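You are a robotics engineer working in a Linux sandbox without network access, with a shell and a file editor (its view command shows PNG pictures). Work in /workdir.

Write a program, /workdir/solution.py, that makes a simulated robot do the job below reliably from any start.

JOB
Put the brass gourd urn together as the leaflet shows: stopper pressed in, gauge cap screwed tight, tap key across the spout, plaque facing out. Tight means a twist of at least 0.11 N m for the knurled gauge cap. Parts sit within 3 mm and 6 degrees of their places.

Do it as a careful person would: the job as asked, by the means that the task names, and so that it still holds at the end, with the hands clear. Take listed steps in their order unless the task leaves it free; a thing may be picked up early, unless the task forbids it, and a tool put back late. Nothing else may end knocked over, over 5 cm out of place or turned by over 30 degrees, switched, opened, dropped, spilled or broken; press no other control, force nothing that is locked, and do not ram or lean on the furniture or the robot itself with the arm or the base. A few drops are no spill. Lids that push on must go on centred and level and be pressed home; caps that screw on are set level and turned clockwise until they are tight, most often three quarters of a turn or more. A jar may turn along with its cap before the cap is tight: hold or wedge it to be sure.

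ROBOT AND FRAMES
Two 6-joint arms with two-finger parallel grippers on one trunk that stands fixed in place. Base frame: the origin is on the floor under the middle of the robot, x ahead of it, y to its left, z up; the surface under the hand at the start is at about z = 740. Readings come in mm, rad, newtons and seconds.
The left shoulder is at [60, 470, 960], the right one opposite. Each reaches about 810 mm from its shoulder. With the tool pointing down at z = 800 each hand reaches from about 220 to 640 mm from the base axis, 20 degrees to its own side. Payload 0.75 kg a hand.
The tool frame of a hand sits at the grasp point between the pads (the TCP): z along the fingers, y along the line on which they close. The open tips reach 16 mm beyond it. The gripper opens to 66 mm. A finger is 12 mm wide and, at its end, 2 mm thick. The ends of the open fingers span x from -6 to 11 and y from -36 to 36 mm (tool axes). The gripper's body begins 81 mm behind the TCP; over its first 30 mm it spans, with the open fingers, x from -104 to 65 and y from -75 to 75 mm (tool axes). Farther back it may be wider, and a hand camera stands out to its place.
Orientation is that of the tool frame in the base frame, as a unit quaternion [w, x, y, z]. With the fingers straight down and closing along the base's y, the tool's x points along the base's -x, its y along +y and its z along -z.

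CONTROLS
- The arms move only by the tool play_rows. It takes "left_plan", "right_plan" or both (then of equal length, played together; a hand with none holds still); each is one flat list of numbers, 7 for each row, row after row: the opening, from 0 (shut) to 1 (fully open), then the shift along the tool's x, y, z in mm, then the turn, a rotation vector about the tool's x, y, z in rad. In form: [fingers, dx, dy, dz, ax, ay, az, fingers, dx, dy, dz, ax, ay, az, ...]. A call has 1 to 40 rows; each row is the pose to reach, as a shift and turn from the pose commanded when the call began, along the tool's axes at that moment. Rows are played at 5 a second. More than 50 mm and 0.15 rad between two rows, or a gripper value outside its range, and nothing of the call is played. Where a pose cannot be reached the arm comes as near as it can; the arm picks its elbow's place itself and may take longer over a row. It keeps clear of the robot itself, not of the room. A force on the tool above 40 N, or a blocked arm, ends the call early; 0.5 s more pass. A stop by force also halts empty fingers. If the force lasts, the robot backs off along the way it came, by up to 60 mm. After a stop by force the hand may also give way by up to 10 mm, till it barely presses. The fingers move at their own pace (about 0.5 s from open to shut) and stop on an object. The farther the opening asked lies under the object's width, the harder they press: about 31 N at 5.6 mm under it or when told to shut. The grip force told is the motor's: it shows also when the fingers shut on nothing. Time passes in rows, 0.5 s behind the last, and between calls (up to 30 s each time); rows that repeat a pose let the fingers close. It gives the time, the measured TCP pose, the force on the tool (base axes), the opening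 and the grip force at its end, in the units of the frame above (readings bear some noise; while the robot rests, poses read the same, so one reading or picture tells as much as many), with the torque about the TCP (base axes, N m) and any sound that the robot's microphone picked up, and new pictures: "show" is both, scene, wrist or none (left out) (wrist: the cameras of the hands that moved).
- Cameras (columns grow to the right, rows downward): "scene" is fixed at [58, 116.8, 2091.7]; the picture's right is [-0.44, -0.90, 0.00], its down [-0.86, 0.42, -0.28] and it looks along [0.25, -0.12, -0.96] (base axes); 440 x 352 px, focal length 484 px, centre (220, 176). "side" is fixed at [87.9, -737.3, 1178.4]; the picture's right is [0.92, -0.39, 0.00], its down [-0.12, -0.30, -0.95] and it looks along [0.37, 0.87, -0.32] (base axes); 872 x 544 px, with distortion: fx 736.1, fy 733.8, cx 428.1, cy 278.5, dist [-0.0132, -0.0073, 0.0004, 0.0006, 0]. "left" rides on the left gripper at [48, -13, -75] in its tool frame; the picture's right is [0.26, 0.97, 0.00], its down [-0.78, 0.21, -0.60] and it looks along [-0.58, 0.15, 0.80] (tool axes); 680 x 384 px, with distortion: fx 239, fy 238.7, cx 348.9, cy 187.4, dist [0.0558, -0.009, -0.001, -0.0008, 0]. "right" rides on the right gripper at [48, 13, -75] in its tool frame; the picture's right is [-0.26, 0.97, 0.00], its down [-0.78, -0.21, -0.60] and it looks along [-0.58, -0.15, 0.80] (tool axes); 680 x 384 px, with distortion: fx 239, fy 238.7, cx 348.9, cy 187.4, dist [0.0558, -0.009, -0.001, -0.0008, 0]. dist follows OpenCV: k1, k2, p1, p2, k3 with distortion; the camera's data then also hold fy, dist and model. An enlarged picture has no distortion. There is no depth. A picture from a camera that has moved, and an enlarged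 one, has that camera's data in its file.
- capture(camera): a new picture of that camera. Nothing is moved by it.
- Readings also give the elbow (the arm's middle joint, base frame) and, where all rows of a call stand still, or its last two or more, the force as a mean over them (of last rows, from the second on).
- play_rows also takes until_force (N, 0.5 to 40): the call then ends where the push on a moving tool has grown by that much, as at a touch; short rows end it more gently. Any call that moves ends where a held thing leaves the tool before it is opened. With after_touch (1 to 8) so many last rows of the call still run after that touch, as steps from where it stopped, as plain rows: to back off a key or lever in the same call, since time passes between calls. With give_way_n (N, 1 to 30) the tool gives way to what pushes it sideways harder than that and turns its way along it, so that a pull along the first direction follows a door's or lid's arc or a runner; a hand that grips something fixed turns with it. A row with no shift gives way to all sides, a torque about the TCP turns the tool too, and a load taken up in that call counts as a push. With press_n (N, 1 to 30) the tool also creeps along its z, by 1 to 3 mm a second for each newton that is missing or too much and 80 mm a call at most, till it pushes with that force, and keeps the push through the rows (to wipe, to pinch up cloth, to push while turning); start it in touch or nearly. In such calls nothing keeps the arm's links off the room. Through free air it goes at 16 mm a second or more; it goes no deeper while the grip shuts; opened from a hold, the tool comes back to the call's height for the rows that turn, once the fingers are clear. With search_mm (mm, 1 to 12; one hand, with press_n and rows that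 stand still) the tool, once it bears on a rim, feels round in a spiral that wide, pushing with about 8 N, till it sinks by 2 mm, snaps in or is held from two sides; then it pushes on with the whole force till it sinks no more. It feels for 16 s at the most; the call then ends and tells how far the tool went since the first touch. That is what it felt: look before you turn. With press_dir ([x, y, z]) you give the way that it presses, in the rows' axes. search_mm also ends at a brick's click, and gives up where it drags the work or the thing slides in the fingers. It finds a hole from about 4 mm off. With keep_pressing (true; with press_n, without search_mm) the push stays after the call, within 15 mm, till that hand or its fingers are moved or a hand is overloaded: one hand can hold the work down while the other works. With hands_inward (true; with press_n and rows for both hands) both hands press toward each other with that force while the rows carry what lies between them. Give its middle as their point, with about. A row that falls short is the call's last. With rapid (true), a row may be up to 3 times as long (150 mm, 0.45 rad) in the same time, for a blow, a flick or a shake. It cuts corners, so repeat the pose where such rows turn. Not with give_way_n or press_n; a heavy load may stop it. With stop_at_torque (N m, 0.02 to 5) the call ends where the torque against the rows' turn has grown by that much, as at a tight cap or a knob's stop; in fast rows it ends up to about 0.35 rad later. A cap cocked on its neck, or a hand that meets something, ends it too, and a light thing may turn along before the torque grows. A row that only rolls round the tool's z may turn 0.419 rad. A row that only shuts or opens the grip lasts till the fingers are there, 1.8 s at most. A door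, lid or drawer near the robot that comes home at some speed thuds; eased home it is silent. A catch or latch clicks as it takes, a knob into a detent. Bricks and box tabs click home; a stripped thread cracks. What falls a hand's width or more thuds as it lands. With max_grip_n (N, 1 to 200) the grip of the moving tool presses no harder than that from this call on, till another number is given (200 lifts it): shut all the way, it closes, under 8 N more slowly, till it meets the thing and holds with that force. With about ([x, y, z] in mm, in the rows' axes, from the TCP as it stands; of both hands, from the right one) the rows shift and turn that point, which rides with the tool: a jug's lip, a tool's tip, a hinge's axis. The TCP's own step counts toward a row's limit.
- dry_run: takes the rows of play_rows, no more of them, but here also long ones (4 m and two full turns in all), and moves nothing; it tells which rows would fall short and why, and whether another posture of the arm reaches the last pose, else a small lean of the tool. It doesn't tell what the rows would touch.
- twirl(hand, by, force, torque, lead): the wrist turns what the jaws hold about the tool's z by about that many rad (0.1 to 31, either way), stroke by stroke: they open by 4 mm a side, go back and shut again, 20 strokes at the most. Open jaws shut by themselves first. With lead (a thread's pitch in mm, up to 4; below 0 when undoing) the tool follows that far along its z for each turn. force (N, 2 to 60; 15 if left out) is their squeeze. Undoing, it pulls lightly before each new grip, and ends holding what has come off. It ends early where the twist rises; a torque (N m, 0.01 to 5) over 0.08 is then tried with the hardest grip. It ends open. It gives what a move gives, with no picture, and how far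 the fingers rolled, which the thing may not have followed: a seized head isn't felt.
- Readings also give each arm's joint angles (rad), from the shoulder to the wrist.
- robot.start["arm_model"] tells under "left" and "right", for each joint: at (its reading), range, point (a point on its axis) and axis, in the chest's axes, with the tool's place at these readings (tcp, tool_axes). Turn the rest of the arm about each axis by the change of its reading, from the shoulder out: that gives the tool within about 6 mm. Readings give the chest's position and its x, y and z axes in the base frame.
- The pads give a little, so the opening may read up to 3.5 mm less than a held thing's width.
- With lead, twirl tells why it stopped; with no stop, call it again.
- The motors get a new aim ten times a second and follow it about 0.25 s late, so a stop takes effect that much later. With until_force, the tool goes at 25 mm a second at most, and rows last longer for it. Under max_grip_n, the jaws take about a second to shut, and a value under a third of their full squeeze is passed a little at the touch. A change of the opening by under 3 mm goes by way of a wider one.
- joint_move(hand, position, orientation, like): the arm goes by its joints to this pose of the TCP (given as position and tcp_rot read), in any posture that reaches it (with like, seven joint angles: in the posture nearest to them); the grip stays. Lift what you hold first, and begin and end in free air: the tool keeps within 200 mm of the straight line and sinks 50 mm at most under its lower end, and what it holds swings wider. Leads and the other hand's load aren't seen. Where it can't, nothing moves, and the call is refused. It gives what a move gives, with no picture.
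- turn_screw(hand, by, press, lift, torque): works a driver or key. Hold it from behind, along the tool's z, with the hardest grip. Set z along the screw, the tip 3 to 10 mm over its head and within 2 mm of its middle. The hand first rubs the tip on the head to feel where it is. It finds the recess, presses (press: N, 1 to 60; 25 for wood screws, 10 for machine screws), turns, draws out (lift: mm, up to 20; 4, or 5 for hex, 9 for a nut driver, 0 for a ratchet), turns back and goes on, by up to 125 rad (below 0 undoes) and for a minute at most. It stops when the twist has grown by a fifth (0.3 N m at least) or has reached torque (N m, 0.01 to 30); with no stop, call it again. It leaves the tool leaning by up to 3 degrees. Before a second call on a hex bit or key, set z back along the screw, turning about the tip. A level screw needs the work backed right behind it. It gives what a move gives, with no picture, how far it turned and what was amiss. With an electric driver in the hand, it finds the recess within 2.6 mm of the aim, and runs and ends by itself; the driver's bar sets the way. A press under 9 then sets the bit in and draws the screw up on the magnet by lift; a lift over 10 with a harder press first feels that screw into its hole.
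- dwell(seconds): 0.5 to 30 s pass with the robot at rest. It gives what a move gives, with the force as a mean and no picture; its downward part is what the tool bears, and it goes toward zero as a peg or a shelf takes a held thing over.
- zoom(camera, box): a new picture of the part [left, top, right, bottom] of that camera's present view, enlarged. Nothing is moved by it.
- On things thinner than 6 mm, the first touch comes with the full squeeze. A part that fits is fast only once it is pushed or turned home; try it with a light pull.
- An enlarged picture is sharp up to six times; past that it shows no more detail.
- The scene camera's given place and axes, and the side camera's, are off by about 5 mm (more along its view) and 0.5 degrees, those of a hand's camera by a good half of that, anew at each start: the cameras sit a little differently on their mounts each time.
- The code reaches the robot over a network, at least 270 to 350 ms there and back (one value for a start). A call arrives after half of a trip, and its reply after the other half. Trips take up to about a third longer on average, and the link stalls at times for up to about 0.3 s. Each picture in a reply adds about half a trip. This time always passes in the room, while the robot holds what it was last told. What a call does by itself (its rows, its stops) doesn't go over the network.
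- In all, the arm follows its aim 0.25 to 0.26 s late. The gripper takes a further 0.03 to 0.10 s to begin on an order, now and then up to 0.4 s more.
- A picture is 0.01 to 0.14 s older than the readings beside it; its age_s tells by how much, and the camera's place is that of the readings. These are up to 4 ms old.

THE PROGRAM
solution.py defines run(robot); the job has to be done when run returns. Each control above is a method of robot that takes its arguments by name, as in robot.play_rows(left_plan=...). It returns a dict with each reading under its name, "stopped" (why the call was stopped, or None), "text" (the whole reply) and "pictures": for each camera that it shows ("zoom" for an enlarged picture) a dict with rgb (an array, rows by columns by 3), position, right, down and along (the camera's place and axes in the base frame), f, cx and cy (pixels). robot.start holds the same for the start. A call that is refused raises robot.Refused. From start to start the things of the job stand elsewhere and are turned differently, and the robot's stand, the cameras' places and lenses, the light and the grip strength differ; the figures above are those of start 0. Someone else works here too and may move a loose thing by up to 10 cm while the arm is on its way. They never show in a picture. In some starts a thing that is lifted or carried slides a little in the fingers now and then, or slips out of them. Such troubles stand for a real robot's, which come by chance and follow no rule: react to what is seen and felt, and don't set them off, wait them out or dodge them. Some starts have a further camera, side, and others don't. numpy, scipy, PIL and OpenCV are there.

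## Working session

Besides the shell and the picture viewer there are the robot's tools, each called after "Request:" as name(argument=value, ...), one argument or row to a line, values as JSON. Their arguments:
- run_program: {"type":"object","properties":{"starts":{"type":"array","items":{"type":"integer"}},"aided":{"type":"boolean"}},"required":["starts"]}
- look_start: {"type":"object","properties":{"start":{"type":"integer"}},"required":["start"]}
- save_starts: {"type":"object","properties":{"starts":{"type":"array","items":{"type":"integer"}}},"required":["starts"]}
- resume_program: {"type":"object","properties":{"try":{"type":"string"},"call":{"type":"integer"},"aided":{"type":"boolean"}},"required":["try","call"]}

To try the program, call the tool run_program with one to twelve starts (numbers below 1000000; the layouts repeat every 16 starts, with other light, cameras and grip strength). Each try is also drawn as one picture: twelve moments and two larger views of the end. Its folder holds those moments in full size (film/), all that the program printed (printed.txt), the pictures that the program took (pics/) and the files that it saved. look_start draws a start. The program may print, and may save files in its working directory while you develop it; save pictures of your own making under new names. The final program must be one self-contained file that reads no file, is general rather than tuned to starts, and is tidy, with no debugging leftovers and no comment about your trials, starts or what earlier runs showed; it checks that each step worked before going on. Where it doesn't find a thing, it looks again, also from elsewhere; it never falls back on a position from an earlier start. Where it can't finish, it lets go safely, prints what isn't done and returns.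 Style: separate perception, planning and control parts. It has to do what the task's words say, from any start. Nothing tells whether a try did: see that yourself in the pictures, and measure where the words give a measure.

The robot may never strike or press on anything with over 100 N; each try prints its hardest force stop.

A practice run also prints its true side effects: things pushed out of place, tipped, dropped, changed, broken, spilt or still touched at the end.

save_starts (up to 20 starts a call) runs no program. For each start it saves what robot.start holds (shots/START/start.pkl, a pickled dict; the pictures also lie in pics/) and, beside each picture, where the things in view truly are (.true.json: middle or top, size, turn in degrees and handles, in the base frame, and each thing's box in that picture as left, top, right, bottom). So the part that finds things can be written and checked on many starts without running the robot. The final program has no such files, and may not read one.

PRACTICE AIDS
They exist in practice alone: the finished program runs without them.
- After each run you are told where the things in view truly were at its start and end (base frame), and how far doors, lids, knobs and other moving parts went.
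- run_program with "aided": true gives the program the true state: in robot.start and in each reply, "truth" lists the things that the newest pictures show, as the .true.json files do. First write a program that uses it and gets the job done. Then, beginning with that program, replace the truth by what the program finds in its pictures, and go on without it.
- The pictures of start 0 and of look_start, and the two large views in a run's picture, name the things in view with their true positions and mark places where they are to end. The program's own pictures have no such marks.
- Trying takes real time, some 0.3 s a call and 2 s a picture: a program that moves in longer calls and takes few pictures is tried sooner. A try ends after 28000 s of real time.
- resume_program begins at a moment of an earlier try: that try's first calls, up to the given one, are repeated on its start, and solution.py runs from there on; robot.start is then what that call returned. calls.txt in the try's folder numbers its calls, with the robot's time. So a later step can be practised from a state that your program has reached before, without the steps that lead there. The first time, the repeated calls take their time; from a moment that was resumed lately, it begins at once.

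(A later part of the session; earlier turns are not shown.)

```bash
cd /workdir; cat src/j_job.py
```

```text
# ======================================================================
# The job: what to do next, from what is seen
# ======================================================================

MOST_SETBACKS, MOST_TRIES, MOST_TOWS = 30, 12, 10
CONVINCING = 15.0       # the rating at which a guess is taken for true


class GiveUp(Exception):
    """The job cannot be finished."""


class Job(Handling):
    def __init__(self, robot):
        super().__init__(robot)
        self.troubles = Setback, Stopped, robot.Refused, ValueError     # the last: a picture that makes no sense
        self.setbacks, self.shaken = 0, False
        self.started = self.calibrated = False
        self.towing, self.tows, self.urn_placed = Towing(self.eyes), 0, False
        self.snapped, self.reviewed, self.done = False, False, []
        self.tries = dict.fromkeys(PARTS, 0)

    # ---------------------------------------------------------------- taking stock

    def begin(self):
        for hand, arm in self.arms.items():
            up = hand.kinematics.solve(raised(hand.pose, max(1060 - hand.pose[2, 3], 0)), slack=0.1)
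            arm.travel([q for q in (up, hand.kinematics.solve(rest_pose(hand))) if q is not None])
            arm.reset_aim()
        self.started = True

    def survey(self):
        """Looks at all things from above, and searches for those that are not where they were."""
        for hand in self.arms:
            self.rest(hand)
        view = self.eyes.from_above()
        for thing in filter(self.eyes.is_loose, self.eyes.known()):
            if max(thing.doubts, thing.denials) > 1:
                thing.known = False
            elif thing.parent is self.eyes.table or thing.doubts:
                shows = self.eyes.check(view, thing)
                thing.known = bool(shows) or shows is None and not thing.doubts
        for name in LOOKS:
            if not self.things[name].known and not (self.calibrated and name in PARTS):
                self.eyes.find_again(view, name)
        self.eyes.note_clutter(view)
        self.urn_placed, self.urn.doubts = False, 0
        for thing in self.missing():
            self.search(thing, view)
            self.eyes.note_clutter(view)

    def missing(self):
        """The things that are needed and whose place is not known."""
        parents = [thing.parent.name for thing in self.things.values() if isinstance(thing.parent, Thing)]
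        needed = {"urn", *PARTS, *parents}
        return [self.things[name] for name in LOOKS if name in needed and not self.things[name].known]

    def search(self, thing, view):
        """Looks closely wherever the view from above hints at the thing, then in its homes, then all over the table."""
        last, tilts = thing.middle(), PARTS[thing.name].rests if thing.name in PARTS else (0,)
        if self.follow_up(thing, self.eyes.guesses(view, thing.name, TABLE_AREA, tilts), tilts, last):
            return
        for parent, T in self.eyes.homes(thing):
            self.eyes.housed(thing, parent, T)
            if self.inspect(thing) or parent is self.urn and self.find_askew(PARTS[thing.name]):
                return
        for spot in sorted(table_grid(130, (290, 690, -330, 400)), key=lambda spot: np.linalg.norm(spot - last)):
            for hand, T in itertools.islice(self.planner.vantages(spot, 330), 2):
                self.go(hand, T)
                view = self.eyes.from_hand(hand, ball(spot, (130, 130, 0)))
                guesses = self.eyes.guesses(view, thing.name, around(spot, 100), tilts)
                if self.follow_up(thing, guesses[:3], tilts, last):
                    return
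        raise GiveUp(f"the {thing.name} is nowhere to be seen")

    def follow_up(self, thing, guesses, tilts, last):
        """Checks the likeliest few places of the guesses from close by, until the thing is found at one.
        The nearer a place is to where it was `last`, the likelier."""
        middles = np.array([apply(guess.pose, thing.shape.centre) for guess in guesses])
        ratings = np.array([(guess.rating - 0.25) / (1 + np.linalg.norm((middle - last)[:2]) / 600)
                            for guess, middle in zip(guesses, middles)])
        return bool(guesses) and any(self.identify(thing, guesses[k].pose, tilts)
                                     for k in distinct_best(ratings, middles, 30, 4))

    def identify(self, thing, T, tilts):
        """Looks from several sides whether the thing is about at T, and how it lies; tells whether it is."""
        self.eyes.stand(thing, T, 5, 5)
        middle, rivals, sightings, thing.doubts = thing.middle(), [], 0, 2
        for hand, vantage in itertools.islice(self.planner.vantages(middle, 130 + 1.5 * thing.shape.radius), 7):
            self.go(hand, vantage)
            view = self.eyes.from_hand(hand, ball(middle, thing.shape.radius + 15))
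            self.eyes.measure(view, without=thing)
            if not sightings:
                nearby = self.eyes.guesses(view, thing.name, around(middle, 25 + 0.7 * thing.shape.radius), tilts)
                rivals = [Guess(T)] + [Guess(guess.pose) for guess in nearby[:8]]
            sightings += self.eyes.weigh(view, thing, rivals)
            best = rivals[0]
            lead = best.rating - max((rival.rating for rival in rivals if rival.differs(best, thing.shape)), default=0)
            if sightings > 1 and best.rating < 3 or sightings > 2 and best.rating > CONVINCING and lead > 6:
                break
        if not rivals or rivals[0].rating < CONVINCING:
            self.eyes.mislaid(thing)
            return False
        self.eyes.stand(thing, rivals[0].pose, 3, 4, fallen=thing.name in PARTS)
        self.eyes.check(view, thing)
        return True

    def find_askew(self, part):
        """Looks whether the missing part is perched on its mouth; tells whether it is."""
        thing, foot = self.things[part.name], raised(self.seat(part), 0.6 * part.mouths[-1].height)
        rivals = [Guess(foot @ spin(turn) @ pose(rot_x(tilt * DEG))) for tilt in part.perches for turn in ANY_WAY[::4]]
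        thing.put(self.urn, foot, sigmas(3, 3, 5, 0))
        for hand, vantage in itertools.islice(self.planner.vantages(thing.middle(), 260), 3 if rivals else 0):
            self.go(hand, vantage)
            self.eyes.weigh(self.eyes.from_hand(hand, ball(thing.middle(), thing.shape.radius + 15)), thing, rivals)
        if rivals and rivals[0].rating > CONVINCING:
            thing.put(self.urn, rivals[0].pose, sigmas(2.5, 2.5, 3, 0))
            thing.known, thing.doubts, thing.denials = True, 0, 0
        return thing.known

    def calibrate(self):
        """Shows each hand's camera the table from some sides, which tells how its arm and it are really set."""
        for hand in self.arms:
            self.eyes.look(hand)
            middle = self.urn.pose[:3, 3] + 70 * UP
            for turn, tilt in ((-25, 42), (25, 18)):
                toward = middle - hand.kinematics.shoulder
                T = self.planner.vantage(hand, middle, np.arctan2(toward[1], toward[0]) + turn * DEG, tilt * DEG, 330)
                if T is not None:
                    self.go(hand, T)
                    self.eyes.look(hand)
        self.calibrated = True

    def read_plaque(self):
        """Looks at the plaque's faces until it is clear which bears the text and, if it stands, which way up."""
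        plaque = self.things["plaque"]
        normal = heading(plaque.pose) + np.pi / 2
        for aside, tilt, hand, face in itertools.product((35, -35, 55, -55, 0), (25, 10, 40), self.arms, (0, np.pi)):
            if self.eyes.lettering.min() >= 1 or abs(plaque.pose[2, 2]) < 0.7:
                return
            T = self.planner.vantage(hand, plaque.middle(), normal + face + aside * DEG, tilt * DEG, 170)
            if T is not None:
                self.go(hand, T)
                self.see(hand, plaque)

    def inspect(self, thing, presumed=False):
        """Measures a part in its seat or holder from several sides; tells whether it is there.
        Where the looks do not decide that, it is as `presumed`."""
        parent, sightings = thing.parent, []
        for hand, T in self.planner.vantages(apply(thing.pose, (0, 0, thing.shape.high[2])), 190):
            self.go(hand, T)
            if self.eyes.look(hand, [parent], parent.cloud()) == [False]:
                parent.doubts += 1
                raise Setback(f"the {parent.name} is not where it should be")
            sightings += [shows for shows in self.eyes.look(hand, [thing], thing.cloud()) if shows is not None]
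            if len(sightings) == 3:
                break
        if 2 * sum(sightings) + presumed <= len(sightings):
            self.eyes.mislaid(thing)
        thing.doubts = 0
        return thing.known

    def free_hands(self):
        """After a setback: finds out what the hands still hold, and takes them clear."""
        for hand, arm in self.arms.items():
            arm.wait()
            if hand.held and hand.opening < hand.grip.width - 7:
                arm.jaws(hand.grip.opening)
                self.eyes.lost(hand)
            elif not hand.held and arm.jaw_aim == 0:
                arm.jaws(hand.opening + 16)
            hand.strain()
        for hand in self.arms:
            for _ in range(7):
                if self.planner.is_clear(hand):
                    break
                self.lift(hand, 25)
            if hand.held and hand.held.doubts:
                self.regain(hand)

    def seated(self, part):
        """Whether the part stands in its seat, if not yet pressed or screwed home."""
        thing = self.things[part.name]
        off = inverse(part.seat) @ thing.local
        middle = apply(off, thing.shape.centre) - thing.shape.centre
        turn = 0 if thing.shape.round else wrap(heading(off), np.pi if part.name == "key" else 2 * np.pi)
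        return (thing.parent is self.urn and np.linalg.norm(middle[:2]) < 2.4 and middle[2] < part.proud + 2
                and np.hypot(lean(off), turn) < 4.8 * DEG)

    # ---------------------------------------------------------------- steps

    def parts_left(self):
        return [part for part in PARTS.values() if part.name not in self.done]

    def place_urn(self, part):
        """Tows the urn if the hands cannot fit the part as it stands. Those round its belly are judged together."""
        parts = self.parts_left() if part.seat[:2, 3].any() else [part]
        if PARTS["plaque"] in parts:
            self.read_plaque()
        tow = self.towing.plan(parts) if self.tows < MOST_TOWS else None
        self.urn_placed = tow is None
        if tow:
            self.tows += 1
            self.tow(*tow)
            self.survey()

    def fetch(self, part):
        """Takes the part up so that it can be fitted, or stands it where that will be possible."""
        self.tries[part.name] += 1
        if self.tries[part.name] > MOST_TRIES:
            raise GiveUp(f"the {part.name} cannot be fitted")
        hold = self.planner.hold_to_fit(part)
        if hold.quality < WORKABLE and self.tries[part.name] < MOST_TRIES - 2:
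            quality, first, spot = self.planner.detour(part)
            if quality > hold.quality + 0.1:
                return self.move(part, first, spot)
        if hold.hand:
            return self.pick(part, hold)
        clearing = self.planner.clearing(part)
        if clearing is None:
            raise Setback(f"no hand can fit the {part.name}")
        self.move(*clearing)

    def move(self, part, hold, spot):
        """Takes the part to another spot on the table."""
        self.pick(part, hold)
        self.urn_placed = False
        self.set_aside(hold.hand, spot)

    def fit(self, hand, part):
        self.arms[hand].heard = ""
        self.insert(hand, part)
        if part.name == "stopper":
            self.snapped = self.press(hand)
        elif part.name == "cap":
            self.thread = Thread()
        self.release(hand, in_urn=True)

    def finish(self, part):
        """Checks a part that has been put in, and screws it home if it is the cap. One that is amiss is fitted anew."""
        thing = self.things[part.name]
        if thing.doubts or not (self.seated(part) or self.askew(part)):
            self.eyes.seat(thing, thing.pose, sure=False)
            if not self.inspect(thing):
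                return
        if not self.seated(part) or part.name == "stopper" and not self.snapped and self.height_of(part) > 0.8:
            self.fetch(part)
        elif part.name != "cap" or self.screw_cap():
            self.done.append(part.name)
            thing.mishaps, self.urn_placed, self.reviewed = [], False, False
            if part.name == "stopper":
                thing.hand_to(self.things["dome"])
        elif self.height_of(part) > part.proud - 0.7:
            self.fetch(part)
        else:
            raise Setback("the cap does not come tight")

    def review(self):
        """Looks once more at the parts that sit loose on the outside: a later step may have disturbed them."""
        for name in [name for name in self.done[:-1] if name in ("dome", "key", "plaque")]:
            thing = self.things[name]
            self.eyes.seat(thing, thing.pose, sure=False)
            if not (self.inspect(thing, presumed=True) and self.seated(PARTS[name])):
                print(f"The {name} is out of place.")
                self.done.remove(name)
        self.reviewed = True

    def put_down(self, hand):
        """Sets what the hand holds on the table, upright if it can."""
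        part = PARTS[hand.held.name]
        for tilt in part.rests:
            for T in self.planner.stations(part.name, tilt):
                if self.planner.way_in(hand, loose(part), hand.grip, T) is not None:
                    return self.set_aside(hand, T)
        raise Setback(f"there is no place for the {part.name}")

    def advance(self):
        """Does the next step."""
        part, holder = next(iter(self.parts_left()), None), next((hand for hand in self.arms if hand.held), None)
        if not self.started:
            self.begin()
        elif self.shaken:
            self.free_hands()
            self.survey()
            self.shaken = False
        elif self.missing() or not holder and self.eyes.astray():
            self.survey()
        elif not self.calibrated:
            self.calibrate()
        elif part is None:
            self.review()
        elif holder and (self.misfits > 1 or self.planner.way_in(holder, part, holder.grip, self.seat(part)) is None):
            self.put_down(holder)
        elif holder:
            self.fit(holder, part)
        elif not self.urn_placed:
            self.place_urn(part)
        elif self.things[part.name].parent is self.urn:
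            self.finish(part)
        else:
            self.fetch(part)

    def leave(self):
        """Stands down what the hands may hold, and takes them away."""
        for _ in range(3):
            try:
                if self.shaken:
                    self.free_hands()
                for hand in sorted(self.arms, key=lambda hand: not hand.held):
                    if hand.held:
                        self.put_down(hand)
                    self.rest(hand)
                return
            except self.troubles:
                self.shaken = True

    def work(self):
        while (self.parts_left() or not self.reviewed) and self.setbacks < MOST_SETBACKS:
            try:
                self.advance()
            except self.troubles as trouble:
                print("Setback:", trouble)
                self.setbacks, self.shaken, self.planner.whim = self.setbacks + 1, True, 0.25
            except GiveUp as reason:
                print("Giving up:", reason)
                break
        self.leave()
        left = [part.name for part in self.parts_left()] or ["the last check"] * (not self.reviewed)
        print("Not done: " + ", ".join(left) if left else "The urn is put together.")


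def run(robot):
    Job(robot).work()
```

```bash
cd /workdir; cat src/g_planning.py
```

```text
# ======================================================================
# Planning: holds, strokes and routes that the arms reach and that touch nothing
# ======================================================================

TILTS = np.array([28, 32, 23, 38, 16, 45, 8, 49, 53, 0, 58, 63]) * DEG
ALL_TILTS = np.append(TILTS, np.array([70, 80, 90, 100, 110, 120, 128, 135, 142, 152, 165, 180]) * DEG)
WORKABLE, EASY = 0.35, 0.6      # qualities of a hold


def rest_pose(hand):
    """Out of the way and of the scene camera's sight, with the hand's camera facing the work."""
    return tool_pose((285, 430 * hand.side, 1030), -62 * DEG * hand.side, 34 * DEG)


def ease(hand, q):
    """From 1 down to 0 as the joints near their limits, the straight wrist or the stretched elbow."""
    if q is None:
        return 0.0
    return min(np.min((q - LOW_LIMIT) / (0.3, 0.3, 0.75, 0.3, 0.3, 0.3)),
               np.min((HIGH_LIMIT - q + hand.errors[:6]) / (0.25, 0.1, 0.25, 0.25, 0.25, 0.25)), 1)


def merit_of(tilt):
    """At a slight tilt the hand's camera sees a held part best."""
    return 1 - min(abs(tilt - 28 * DEG), 50 * DEG) * 0.5


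@lru_cache(maxsize=None)
def ways_in(leans, grip):
    """The poses, relative to its seat, in which a part is as good as in the seat itself."""
    return np.array([spin(bearing - grip.bearings[0]) @ pose(rot_x(tilt))
                     for tilt in leans for bearing in grip.bearings])


@lru_cache(maxsize=None)
def grasps_of(grip, tilt):
    return np.array([tool_pose((0, 0, grip.height), bearing, tilt) for bearing in grip.bearings])


def deeper(part):
    return replace(part, grips=tuple(replace(grip, height=grip.height - part.depth) for grip in part.grips))


def loose(part):
    """The part as one that is only to be moved about on the table."""
    return replace(part, grips=deeper(part).grips + part.low_grips, mouths=(Mouth(25),), leans=(0.0,), exact=False)


def off_table(T):
    """The tool's pose, raised a little if its fingertips would be in the table."""
    tips = T[2, 3] + 16 * T[2, 2] + min(-1.6 * T[2, 0], 8.5 * T[2, 0]) - 10 * abs(T[2, 1])
    return raised(T, min(TABLE_Z + 1.5 - tips, 9)) if tips < TABLE_Z + 1.5 else T


class Body:
    """A gripper, and what it holds, as points in the tool's axes; each point needs some room round it."""

    def __init__(self, hand, opening, load=()):
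        pieces = hand.pieces(opening) + [(FINGERTIPS[side], shift(0, side * opening / 2, 0)) for side in (1, -1)]
        pieces += load
        self.points = np.vstack([apply(T, shape.cloud) for shape, T in pieces])
        self.padding = 0.025 * np.linalg.norm(self.points - PAD, axis=1)
        self.dip = 4.5 * (self.points[:, 2] > 4)        # the fingertips may come close to the table


@lru_cache(maxsize=None)
def bare_hand(hand, opening):
    return Body(hand, opening)


@lru_cache(maxsize=None)
def fits_round(hand, name, grip, tilt):
    """Whether the gripper, so tilted, meets the part with its pads alone."""
    points = apply(tool_pose((0, 0, grip.height), grip.bearings[0], tilt), bare_hand(hand, grip.width + 3).points)
    return tilt <= TILTS.max() or SHAPES[name].distance(points, 2).min() > 0


class Room:
    """What a hand has to keep clear of, with the things at the given poses."""

    def __init__(self, eyes, hand, poses, without=()):
        if "dome" in without and eyes.things["stopper"].on(eyes.things["dome"]):
            without = [*without, "stopper"]     # it goes along
        self.bodies = [(SHAPES[name], T, 0) for name, T in poses.items() if name not in without]
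        if "urn" in poses:      # a missing part may be perched on its seat
            self.bodies += [(SHAPES[name], poses["urn"] @ part.seat, 30) for name, part in PARTS.items()
                            if name not in poses]
        for other in eyes.hands.values():
            if other is not hand:
                T = rest_pose(other)
                self.bodies += [(shape, T @ place, 15) for shape, place in other.pieces()]
        self.centres = np.array([apply(T, shape.centre) for shape, T, _ in self.bodies])
        self.radii = np.array([shape.radius + extra for shape, _, extra in self.bodies])
        self.clutter = cKDTree(eyes.clutter[:, :2]) if len(eyes.clutter) else None

    def clearance(self, body, T, cap):
        """How far the body, with the tool at T, stays from everything; `cap` at the most."""
        points = apply(T, body.points)
        low, high, reach = points.min(0), points.max(0), cap + 6
        off_platform = np.maximum(points[:, 0] - PLATFORM_X, points[:, 2] - PLATFORM_Z)
        gaps = np.minimum(points[:, 2] + body.dip - TABLE_Z, off_platform)
        apart = np.linalg.norm(self.centres - np.clip(self.centres, low, high), axis=1) - self.radii
        for number in np.flatnonzero(apart < reach):
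            shape, place, extra = self.bodies[number]
            gaps = np.minimum(gaps, shape.distance(apply(inverse(place), points), reach + extra) - extra)
        above = points[:, 2] - TABLE_Z - 20
        near = above < reach
        if self.clutter and near.any():
            beside = self.clutter.query(points[near, :2], distance_upper_bound=reach + 5)[0] - 5
            gaps[near] = np.minimum(gaps[near], np.maximum(beside, above[near]))
        return min((gaps - body.padding).min(), cap)


@dataclass(frozen=True)
class Hold:
    quality: float
    hand: Hand = None
    grip: Grip = None
    grasp: np.ndarray = None    # the tool in the part's axes
    turn: float = 0.0           # for a stroke: how far the hand swings round the part's axis


class Planner:
    def __init__(self, eyes):
        self.eyes = eyes
        self.whim, self.chance = 0.0, np.random.default_rng(0)      # after setbacks, choices are varied

    def poses(self):
        return {thing.name: thing.pose for thing in self.eyes.known()}

    def setting(self, hand):
        """The room for the hand as things are, and the hand with what it holds."""
        load = [(self.eyes.laden(hand.held), hand.held.local)] if hand.held else []
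        return Room(self.eyes, hand, self.poses(), [hand.held.name] if load else ()), Body(hand, hand.opening, load)

    # ---------------------------------------------------------------- holds

    @staticmethod
    def reach(hand, T, rise):
        """How easily the arm goes straight up and down between T and `rise` above it."""
        low = hand.kinematics.solve(T)
        high = None if low is None else hand.kinematics.solve(raised(T, rise))
        if high is None or np.abs(high - low).max() > 0.012 * rise + 0.3:
            return 0.0
        halfway = hand.kinematics.solve(raised(T, rise / 2))
        return max(min(ease(hand, low), ease(hand, high) + 0.15, ease(hand, halfway)), 0.0)

    @staticmethod
    def leeway(room, body, T, rise):
        """How freely the gripper goes straight up and down there, from 1 down to 0."""
        least = 1.0
        for height in (0, 8, 20, 35, 55, 80, 110):
            if height < rise and least > 0:
                least = min(least, room.clearance(body, raised(T, height), 5) / 5)
        return least

    def best_of(self, hand, room, body, tools, rise, floor, exact=True):
        """The quality and number of the best of the tool poses, if it beats `floor`. The first wins a tie.
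        Work that need not be `exact` suffers less from an awkward posture."""
        reach = (1 - (tools[:, 2, 1] / 0.36) ** 2).clip(0) * (tools[:, 2, 2] < -0.4)     # jaws level, from above
        for number in np.flatnonzero(reach):
            reach[number] = min(reach[number], self.reach(hand, off_table(tools[number]), rise))
        reach = reach ** (1 if exact else 0.5) - 1e-6 * np.arange(len(tools))
        reach *= 1 - self.whim * self.chance.random(len(tools))
        best = floor, None
        for number in np.argsort(-reach):
            if reach[number] <= best[0]:
                break
            leeway = self.leeway(room, body, off_table(tools[number]), rise)
            worth = min(reach[number], 0.1 * reach[number] + 0.9 * leeway)
            best = max(best, (worth, number), key=lambda entry: entry[0])
        return best

    def transfer(self, part, source, target, poses, floor=0.1):
        """The best hold for taking the part from `source` to `target` among things at the `poses`, if above `floor`."""
        best, rise = Hold(floor), part.mouths[0].height + 12
        tilts = TILTS if upright(source) or upright(target) else ALL_TILTS
        for hand in self.eyes.hands.values():
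            room = Room(self.eyes, hand, poses, [part.name])
            for grip, tilt in itertools.product(part.grips, tilts):
                merit = merit_of(tilt) - self.whim * self.chance.random()
                if merit <= best.quality or not fits_round(hand, part.name, grip, tilt):
                    continue
                body, floor, grasps = bare_hand(hand, grip.opening), best.quality / merit, grasps_of(grip, tilt)
                ends = [(target @ ways_in(part.leans, grip) @ grasps[0], rise, part.exact),
                        (source @ grasps, 40, False)]
                found = {}
                for end in (0, 1) if upright(source) else (1, 0):       # the one that is less likely to work first
                    tools, height, exact = ends[end]
                    found[end] = self.best_of(hand, room, body, tools, height, floor, exact)
                    if found[end][1] is None:
                        break
                else:
                    (put, _), (take, way) = found[0], found[1]
                    best = Hold(merit * min(put, take), hand, grip, inverse(source) @ off_table(source @ grasps[way]))
        return best if best.hand else Hold(0.0)

    def hold_to_fit(self, part):
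        """The hold for taking the part straight to its seat; a deep one, unless that is much more awkward."""
        poses = self.poses()
        task = poses[part.name], poses["urn"] @ part.seat, poses
        usual = self.transfer(part, *task)
        deep = self.transfer(deeper(part), *task, floor=max(0.75 * usual.quality, 0.1))
        return replace(deep, quality=usual.quality) if deep.hand else usual

    def way_in(self, hand, part, grip, target):
        """The pose, relative to `target`, in which the held part is best put there."""
        ways, held = ways_in(part.leans, grip), inverse(self.eyes.things[part.name].local)
        room, tools = Room(self.eyes, hand, self.poses(), [part.name]), target @ ways @ held
        best = self.best_of(hand, room, bare_hand(hand, grip.opening), tools, part.mouths[0].height + 12, 0.03)[1]
        return None if best is None else ways[best]

    def stroke(self, poses):
        """The hold with which a hand turns the cap farthest clockwise, by a third of a turn at the most."""
        best, grip, step = Hold(0.0), PARTS["cap"].grips[0], -10 * DEG
        bearings = np.arange(36) * step - heading(poses["cap"])
        for hand in self.eyes.hands.values():
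            room, body = Room(self.eyes, hand, poses, ["cap"]), bare_hand(hand, grip.opening)
            for tilt in TILTS[[0, 3, 4, 5]]:
                grasps = [tool_pose((0, 0, grip.height), bearing, tilt) for bearing in bearings]
                worth = np.array([self.reach(hand, poses["cap"] @ G, 25) for G in grasps])
                for k in np.flatnonzero(worth > WORKABLE):
                    worth[k] = min(worth[k], self.leeway(room, body, poses["cap"] @ grasps[k], 25))
                for first, count in itertools.product(range(36), range(1, 13)):
                    least = np.roll(worth, -first)[:count + 1].min()
                    if least > WORKABLE and count * (1 + 0.3 * least) / 10 > best.quality:
                        best = Hold(count * (1 + 0.3 * least) / 10, hand, grip, grasps[first], count * step)
        return best

    # ---------------------------------------------------------------- free places

    def stations(self, name, tilt):
        """Poses on the table, at that tilt, with room all round and away from its edges; the roomiest first."""
        shape, places = SHAPES[name], table_grid(20, (260, 600, -260, 280))
        edges = ConvexHull(self.eyes.ground).equations
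        others = [apply(T, SHAPES[other].cloud) for other, T in self.poses().items() if other != name]
        others = cKDTree(np.vstack(others + [self.eyes.clutter])[:, :2])
        rest, found = shape.resting(tilt) if tilt else np.eye(4), []
        turns = [0.0] if shape.round and tilt % 180 == 0 else np.arange(8) * np.pi / 4
        for turn in turns:
            outline = apply(spin(turn) @ rest, shape.cloud)[:, :2]
            points = places[:, None, :2] + outline[ConvexHull(outline).vertices]
            inward = -(points @ edges[:, :2].T + edges[:, 2]).max(2)
            room = np.minimum(others.query(points)[0], inward + 25).min(1) - 10
            found += [(room[k], pose(rot_z(turn), places[k]) @ rest)
                      for k in distinct_best(np.maximum(room, 0) ** 0.25, places, 55, 12 if len(turns) == 1 else 6)]
        return [T for _, T in sorted(found, key=lambda entry: -entry[0])]

    def handiness(self, part, T, tilts, exact=False):
        """How well the part can be taken or left at T: one quality for each grip, hand and tilt."""
        table, rise = [], part.mouths[0].height + 12
        rooms = {hand: Room(self.eyes, hand, self.poses(), [part.name]) for hand in self.eyes.hands.values()}
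        for grip, (hand, room), tilt in itertools.product(part.grips, rooms.items(), tilts):
            tools = T @ ways_in(part.leans, grip) @ grasps_of(grip, tilt)[0]
            worth, way = self.best_of(hand, room, bare_hand(hand, grip.opening), tools, rise, 0.15, exact)
            table.append(merit_of(tilt) * worth * (way is not None and fits_round(hand, part.name, grip, tilt)))
        return np.array(table)

    def detour(self, part):
        """For a part that cannot go straight to its seat: the quality of a way by the table, a hold for now,
        and the pose to set it down in. A part that has to be turned over takes several such steps."""
        poses, moved = self.poses(), loose(part)
        source = poses[part.name]
        rests, tilts = (part.rests[:1], TILTS) if upright(source) else (part.rests[:3], ALL_TILTS)
        stations = [T for rest in rests for T in self.stations(part.name, rest)]
        if not stations:
            return 0.0, Hold(0.0), None
        tables = np.array([self.handiness(moved, T, tilts) for T in stations])
        seat = self.handiness(part, poses["urn"] @ part.seat, tilts, exact=True)
        links = np.array([np.minimum(table, tables).max(1) for table in tables])
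        onward = np.minimum(tables[:, :len(seat)], seat).max(1)
        for _ in range(3):
            onward = np.maximum(onward, 0.8 * np.minimum(links, onward).max(1))
        first = np.minimum(tables, self.handiness(moved, source, tilts)).max(1)
        worth = np.minimum(first, onward) * (1 - self.whim * self.chance.random(len(first)))
        best = np.argmax(worth + 0.1 * onward * (worth > 0) - 0.02 * np.arange(len(worth)) / len(worth))
        hold = self.transfer(moved, source, stations[best], poses)
        return min(onward[best], hold.quality), hold, stations[best]

    def clearing(self, part):
        """Another part that keeps the hands from this one, with a hold for it and a pose to stand it in; or None."""
        poses, things = self.poses(), self.eyes.things
        source = poses[part.name]
        for other in PARTS.values():
            apart = np.linalg.norm(things[other.name].middle() - things[part.name].middle())
            if other is part or apart > 160 or things[other.name].parent is not self.eyes.table:
                continue
            for spot in self.stations(other.name, 0):
                hold = self.transfer(loose(other), poses[other.name], spot, poses, floor=WORKABLE)
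                if hold.hand and self.transfer(loose(part), source, source, {**poses, other.name: spot}).hand:
                    return other, hold, spot
        return None

    # ---------------------------------------------------------------- routes

    def vantages(self, point, distance):
        """Hands and their poses for looking at the point from side after side."""
        sides = ((0, 30), (35, 45), (-35, 15), (35, 15), (-35, 45), (70, 20), (-70, 20), (0, 0))
        for (turn, tilt), hand in itertools.product(sides, self.eyes.hands.values()):
            toward = point - hand.kinematics.shoulder
            T = self.vantage(hand, point, np.arctan2(toward[1], toward[0]) + turn * DEG, tilt * DEG, distance)
            if T is not None:
                yield hand, T

    def vantage(self, hand, point, bearing, tilt, distance):
        """A free pose from which the hand's camera sees the point clear of the fingers, or None."""
        room, body = self.setting(hand)
        for extra in (0, 40, 80, 120):
            T = tool_pose((0, 0, 0), bearing, tilt)
            camera = T @ hand.camera.local
            T = shift(*point - apply(camera, (distance + extra) * unit((-0.08, -0.33, 1)))) @ T
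            back = inverse(T @ hand.camera.local)
            if (ease(hand, hand.kinematics.solve(T)) > 0.3 and room.clearance(body, T, 30) >= 30
                    and uncovered(apply(back, point[None] - (25, 0, 0)), [(PLATFORM, back)]).all()):
                return T
        return None

    def is_clear(self, hand):
        """Whether the hand, with what it holds, is well away from everything and has a free way to its rest."""
        room, body = self.setting(hand)
        return room.clearance(body, hand.pose, 10) >= 10 and self.route(hand, rest_pose(hand)) is not None

    def would_touch(self, hand, T):
        """Whether the gripper, shut on what it holds, would itself meet something on its short way to T."""
        room, body = self.setting(hand)[0], bare_hand(hand, hand.grip.width)
        return any(room.clearance(body, between(hand.pose, T, part), 5) < -3 for part in (0.5, 1))

    def route(self, hand, goal):
        """Joint stations from where the hand is to the pose `goal`, or None."""
        (room, body), ends = self.setting(hand), (hand.pose, goal)
        floors = [min(room.clearance(body, T, 20), 20) - 1.5 for T in ends]
        last = hand.joints_for(goal, slack=0.12)
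        if last is None:
            return None

        def clear(q, to, margin):
            some = body.points[::40]
            moved = np.linalg.norm(apply(hand.pose_at(to), some) - apply(hand.pose_at(q), some), axis=1).max()
            for part in np.linspace(0, 1, int(moved / 14) + 2)[1:]:
                T = hand.pose_at(q + part * (to - q))
                near_ends = [floor + 0.12 * np.linalg.norm((T - end)[:3, 3]) for floor, end in zip(floors, ends)]
                if room.clearance(body, T, margin) < min(margin, *near_ends):
                    return False
            return True

        def ladder(T, q, margin):
            """Ways up and back from one end of the route."""
            back = unit(np.append((hand.kinematics.shoulder - T[:3, 3])[:2], 0))
            ways = [[q]]
            for lift, away in ((30, 0), (30, 0), (40, 0), (40, 0), (40, 20), (40, 20), (40, 20), (40, 20)):
                for draw in (away, 40):
                    above = shift(*(lift * UP + draw * back)) @ T
                    step = hand.joints_for(above, slack=0.05)
                    if step is not None and np.abs(step - ways[-1][-1]).max() < 1 and clear(ways[-1][-1], step, margin):
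                        T = above
                        ways.append(ways[-1] + [step])
                        break
                else:
                    break
            return ways

        resting = hand.kinematics.solve(rest_pose(hand))
        high = hand.kinematics.solve(raised(rest_pose(hand), 130))
        for margin in (20, 9):
            if clear(hand.q, last, margin):
                return [last]
            ups, downs = ladder(hand.pose, hand.q, margin), ladder(goal, last, margin)
            pairs = sorted(itertools.product(ups, downs), key=lambda pair: len(pair[0]) + len(pair[1]))
            for up, down in pairs[1:]:
                if clear(up[-1], down[-1], margin):
                    return up[1:] + down[::-1]
            for via in (resting, high):
                up, down = ([way for way in ways if clear(way[-1], via, margin)][:1] for ways in (ups, downs))
                if up and down:
                    return up[0][1:] + [via] + down[0][::-1]
        return None


class Towing(Planner):
    """Plans how to shift and turn the urn where the hands do not reach all that is to be done.
    Pulled by a fitting, the urn follows like a trailer whose axle lies behind its middle."""

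    TRAIL, MOST_SHIFT = 52.0, 65.0
    CAP_DRAG = -11 * DEG        # the urn turns along as the cap comes tight
    TURNS = np.array([0, 15, -15, 30, -30, 45, -45, 60, -60, 75, -75, 90, -90]) * DEG

    def __init__(self, eyes):
        super().__init__(eyes)
        self.urn, self.home, self.hardest = eyes.things["urn"], None, None

    def poses_with(self, urn):
        """The poses of all things if the urn, with what is in it, stood so."""
        move = urn @ inverse(self.urn.pose)
        return {thing.name: move @ thing.pose if thing.on(self.urn) else thing.pose for thing in self.eyes.known()}

    def workability(self, urn, parts, floor):
        """How well the hardest of the parts can be fitted if the urn stands so; 0 if not above `floor`."""
        least = 1.0
        for part in sorted(parts, key=lambda part: part is not self.hardest):
            earlier = parts[:parts.index(part)]
            T = urn @ spin(self.CAP_DRAG * (PARTS["cap"] in earlier))
            poses = {**self.poses_with(T), **{other.name: T @ other.seat for other in earlier}}
            source, seat = poses[part.name], T @ part.seat
            put = self.transfer(part, seat, seat, poses, floor).quality
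            direct = put and self.transfer(part, source, seat, poses, floor).quality
            if put and direct < min(EASY, least):
                direct = max(direct, 0.8 * min(put, self.transfer(loose(part), source, source, poses, floor).quality))
            least = min(least, direct)
            if part.name == "cap" and least > floor:
                least = min(least, self.stroke({**poses, "cap": seat}).quality)
            if least <= floor:
                self.hardest = part
                return 0.0
        return least

    def moved(self, urn, crank, before, turn, after):
        """The urn's pose once the crank has drawn it outward, swung it round and drawn it again."""
        axle = spin(crank.bearing) @ shift(-self.TRAIL, 0, 0)
        return urn @ axle @ shift(before, 0, 0) @ spin(turn) @ shift(after, 0, 0) @ inverse(axle)

    def path(self, urn, crank, *legs):
        stations, done = [urn], np.zeros(3)
        for leg, step in zip(np.diag(legs), (20, 7.5 * DEG, 20)):
            count = round(abs(leg.sum()) / step)
            stations += [self.moved(urn, crank, *done + leg * k / count) for k in range(1, count + 1)]
            done += leg
        return stations

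    def crank_holds(self, urn, crank):
        """The holds that can be taken on the crank without touching a part in the urn, the best first."""
        poses, grip, holds = self.poses_with(urn), crank.grip, []
        for hand in self.eyes.hands.values():
            room, fitted = Room(self.eyes, hand, poses), Room(self.eyes, hand, poses, ["urn"])
            for tilt, bearing in itertools.product(np.array([28, 42, 15, 56]) * DEG, grip.bearings):
                grasp = spin(crank.bearing) @ tool_pose((crank.radius, 0, grip.height), bearing, tilt)
                worth = self.reach(hand, urn @ grasp, 60)
                if worth > WORKABLE and fitted.clearance(bare_hand(hand, grip.width), urn @ grasp, 3) >= 2:
                    worth = min(worth, self.leeway(room, bare_hand(hand, grip.opening), urn @ grasp, 60))
                    if worth > WORKABLE:
                        holds.append(Hold(worth - 0.1 * self.chance.random(), hand, grip, grasp))
        return sorted(holds, key=lambda hold: -hold.quality)

    def hold_for(self, path, holds):
        """The first of the holds with which the urn can be taken along the path, touching nothing; or None."""
        holds = [hold for hold in holds if self.reach(hold.hand, path[-1] @ hold.grasp, 60) > 0.3
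                 and all(ease(hold.hand, hold.hand.kinematics.solve(T @ hold.grasp)) > 0.3 for T in path)]
        if not holds:
            return None
        around_ = {thing.name: thing.pose for thing in self.eyes.known() if not thing.on(self.urn)}
        points = np.vstack([self.eyes.clutter] + [apply(T, SHAPES[name].cloud) for name, T in around_.items()])
        points = points[np.linalg.norm((points - path[0][:3, 3])[:, :2], axis=1) < 260]
        needed = np.minimum(self.urn.shape.distance(apply(inverse(path[0]), points), 14), 14) - 1
        if any(np.any(self.urn.shape.distance(apply(inverse(T), points), 14) < needed) for T in path[::-1]):
            return None
        for hold in holds[:6]:
            room, body = Room(self.eyes, hold.hand, around_), bare_hand(hold.hand, hold.grip.opening)
            if all(room.clearance(body, T @ hold.grasp, 10) >= 10 for T in path[1:]):
                return hold
        return None

    def plan(self, parts):
        """The hold and the urn's path for the first of the tows that make the parts easy to fit at the least effort.
        None if they can be fitted as it stands, or if no tow helps."""
        start = levelled(self.urn.pose)
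        self.home = start[:3, 3] if self.home is None else self.home
        best, chosen = self.workability(start, parts, 0.1), None
        queue, visited, tickets = [], set(), itertools.count()
        farthest = max(self.MOST_SHIFT, np.linalg.norm(start[:3, 3] - self.home))

        def cell(T):
            return tuple(np.round(np.append((T - start)[:2, 3] / 35, wrap(heading(T) - heading(start)) / (15 * DEG))))

        def branch(urn, effort, first):
            visited.add(cell(urn))
            for crank in CRANKS:
                holds = self.crank_holds(urn, crank)
                for legs in itertools.product((0, 40, -40), self.TURNS, (0, 40, -40)) if holds else ():
                    end = self.moved(urn, crank, *legs)
                    away = np.linalg.norm(end[:3, 3] - self.home)
                    if cell(end) not in visited and away < farthest:
                        more = effort + 120 + np.abs(legs) @ (0.7, 100, 0.7)
                        entry = more, cell(end), urn, crank, legs, holds, first
                        heapq.heappush(queue, (more + away, next(tickets), *entry))

        if best < WORKABLE:
            branch(start, 0, None)
        while queue and best < EASY - 0.003 * len(visited):      # the longer the search, the less it asks
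            effort, place, urn, crank, legs, holds, first = heapq.heappop(queue)[2:]
            path = None if place in visited else self.path(urn, crank, *legs)
            hold = path and self.hold_for(path, holds)
            if hold:
                worth = self.workability(path[-1], parts, max(best + 0.06, 0.2))
                if worth:
                    best, chosen = worth, first or (hold, path)
                branch(path[-1], effort, first or (hold, path))
        return chosen
```

```bash
cd /workdir/runs/062_start332; ls pics | grep png | sed -n '115,245p' | tr '\n' ' '; echo; sed -n '218,228p;326,342p;368,400p' calls.txt | tr '\n' ';'; cat /workdir/m.py
```

```text
278_zoom.png 280_zoom.png 285_zoom.png 289_zoom.png 294_zoom.png 296_zoom.png 300_zoom.png 302_zoom.png 304_zoom.png 305_zoom.png 307_zoom.png 308_zoom.png 310_zoom.png 312_zoom.png 317_zoom.png 321_zoom.png 326_zoom.png 330_zoom.png 334_zoom.png 339_zoom.png 343_zoom.png 347_zoom.png 352_zoom.png 356_zoom.png 361_zoom.png 365_zoom.png 370_zoom.png 371_zoom.png 373_zoom.png 376_zoom.png 377_zoom.png 378_zoom.png 393_scene.png 394_zoom.png 395_zoom.png 396_zoom.png 397_zoom.png 398_zoom.png 399_zoom.png 400_zoom.png 401_zoom.png 402_zoom.png 403_zoom.png 404_zoom.png 405_zoom.png 407_zoom.png 411_zoom.png 416_zoom.png 420_zoom.png 421_zoom.png 426_zoom.png 430_zoom.png 435_zoom.png 436_zoom.png 437_zoom.png 438_zoom.png 449_scene.png 450_zoom.png 451_zoom.png 452_zoom.png 453_zoom.png 454_zoom.png 455_zoom.png 456_zoom.png 457_zoom.png 458_zoom.png 459_zoom.png 460_zoom.png 461_zoom.png 463_zoom.png 465_zoom.png 467_zoom.png 468_zoom.png 470_zoom.png 471_zoom.png 473_zoom.png 474_zoom.png 476_zoom.png 479_zoom.png 483_zoom.png 487_zoom.png 491_zoom.png 493_zoom.png 496_zoom.png 500_zoom.png 504_zoom.png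 506_zoom.png 508_zoom.png 512_zoom.png 517_zoom.png 521_zoom.png 525_zoom.png 527_zoom.png 529_zoom.png 533_zoom.png 538_zoom.png 542_zoom.png 546_zoom.png 550_zoom.png 554_zoom.png 559_zoom.png 563_zoom.png 567_zoom.png 571_zoom.png 576_zoom.png 580_zoom.png 584_zoom.png 588_zoom.png 592_zoom.png 597_zoom.png 601_zoom.png 605_zoom.png 609_zoom.png 613_zoom.png 617_zoom.png 619_zoom.png 622_zoom.png 626_zoom.png 630_zoom.png 634_zoom.png 638_zoom.png 640_zoom.png 642_zoom.png 644_zoom.png 647_zoom.png 651_zoom.png 653_zoom.png 655_zoom.png 
218 332.1 s zoom;219 333.7 s play_rows;220 335.1 s play_rows;221 336.9 s play_rows;222 338.8 s play_rows;223 339.4 s zoom;224 340.1 s zoom;225 343.4 s play_rows;226 344.9 s dwell;227 346.5 s dwell;228 348.2 s play_rows;326 611.5 s zoom;327 612.3 s zoom;328 614.8 s play_rows;329 615.2 s zoom;330 616.9 s play_rows;331 622.0 s play_rows;332 622.4 s zoom;333 623.0 s zoom;334 623.8 s zoom;335 625.5 s play_rows;336 626.9 s play_rows;337 628.2 s play_rows;338 629.9 s play_rows;339 631.9 s play_rows;340 633.4 s dwell;341 634.9 s dwell;342 637.0 s play_rows;368 686.8 s joint_move;369 693.6 s play_rows;370 694.0 s zoom;371 707.9 s play_rows;372 709.0 s joint_move;373 715.3 s play_rows;374 715.8 s zoom;375 716.5 s zoom;376 719.0 s play_rows;377 720.4 s play_rows;378 721.8 s play_rows;379 722.1 s zoom;380 723.8 s play_rows;381 725.1 s play_rows;382 730.2 s play_rows;383 730.6 s zoom;384 732.7 s play_rows;385 733.9 s play_rows;386 735.6 s play_rows;387 738.7 s play_rows;388 739.1 s zoom;389 740.1 s zoom;390 740.9 s zoom;391 741.7 s zoom;392 743.5 s dwell;393 745.1 s dwell;394 747.7 s play_rows;395 749.5 s play_rows;396 751.0 s dwell;397 752.5 s dwell;398 754.4 s play_rows;399 760.6 s play_rows;400 761.8 s joint_move;# montage: python m.py cols RUN_START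 call...   or   python m.py cols files...
import sys,cv2,glob,numpy as np
cols=int(sys.argv[1]); a=sys.argv[2:]
if '/' not in a[0]:
    r,s=a[0].split('_'); a=[f'/workdir/runs/{int(r):03d}_start{s}/v{int(x):04d}.jpg' for x in a[1:]]
ims=[]; W=680 if cols<3 else 500
for f in a:
    i=cv2.imread(f)
    if i is None: print('missing',f); continue
    i=cv2.resize(i,(W,int(i.shape[0]*W/i.shape[1])),interpolation=cv2.INTER_AREA); cv2.putText(i,f.split('/')[-1],(4,14),0,.5,(0,255,255),1); ims.append(i)
h=max(i.shape[0] for i in ims); ims=[np.pad(i,((0,h-i.shape[0]),(0,0),(0,0))) for i in ims]
while len(ims)%cols: ims.append(0*ims[0])
cv2.imwrite('/tmp/m.png',np.vstack([np.hstack(ims[k:k+cols]) for k in range(0,len(ims),cols)]))
```

```bash
cd /workdir/runs/062_start332; python /workdir/m.py 3 pics/{252,257,258,370,371,376,377,378,420,421,426,430,435,436,437}_zoom.png; cp /tmp/m.png /tmp/m1.png; ls film
```

```text
00_0s.png
01_59s.png
02_92s.png
03_146s.png
04_207s.png
05_324s.png
06_455s.png
07_651s.png
08_761s.png
09_896s.png
10_1051s.png
11_1262s.png
```

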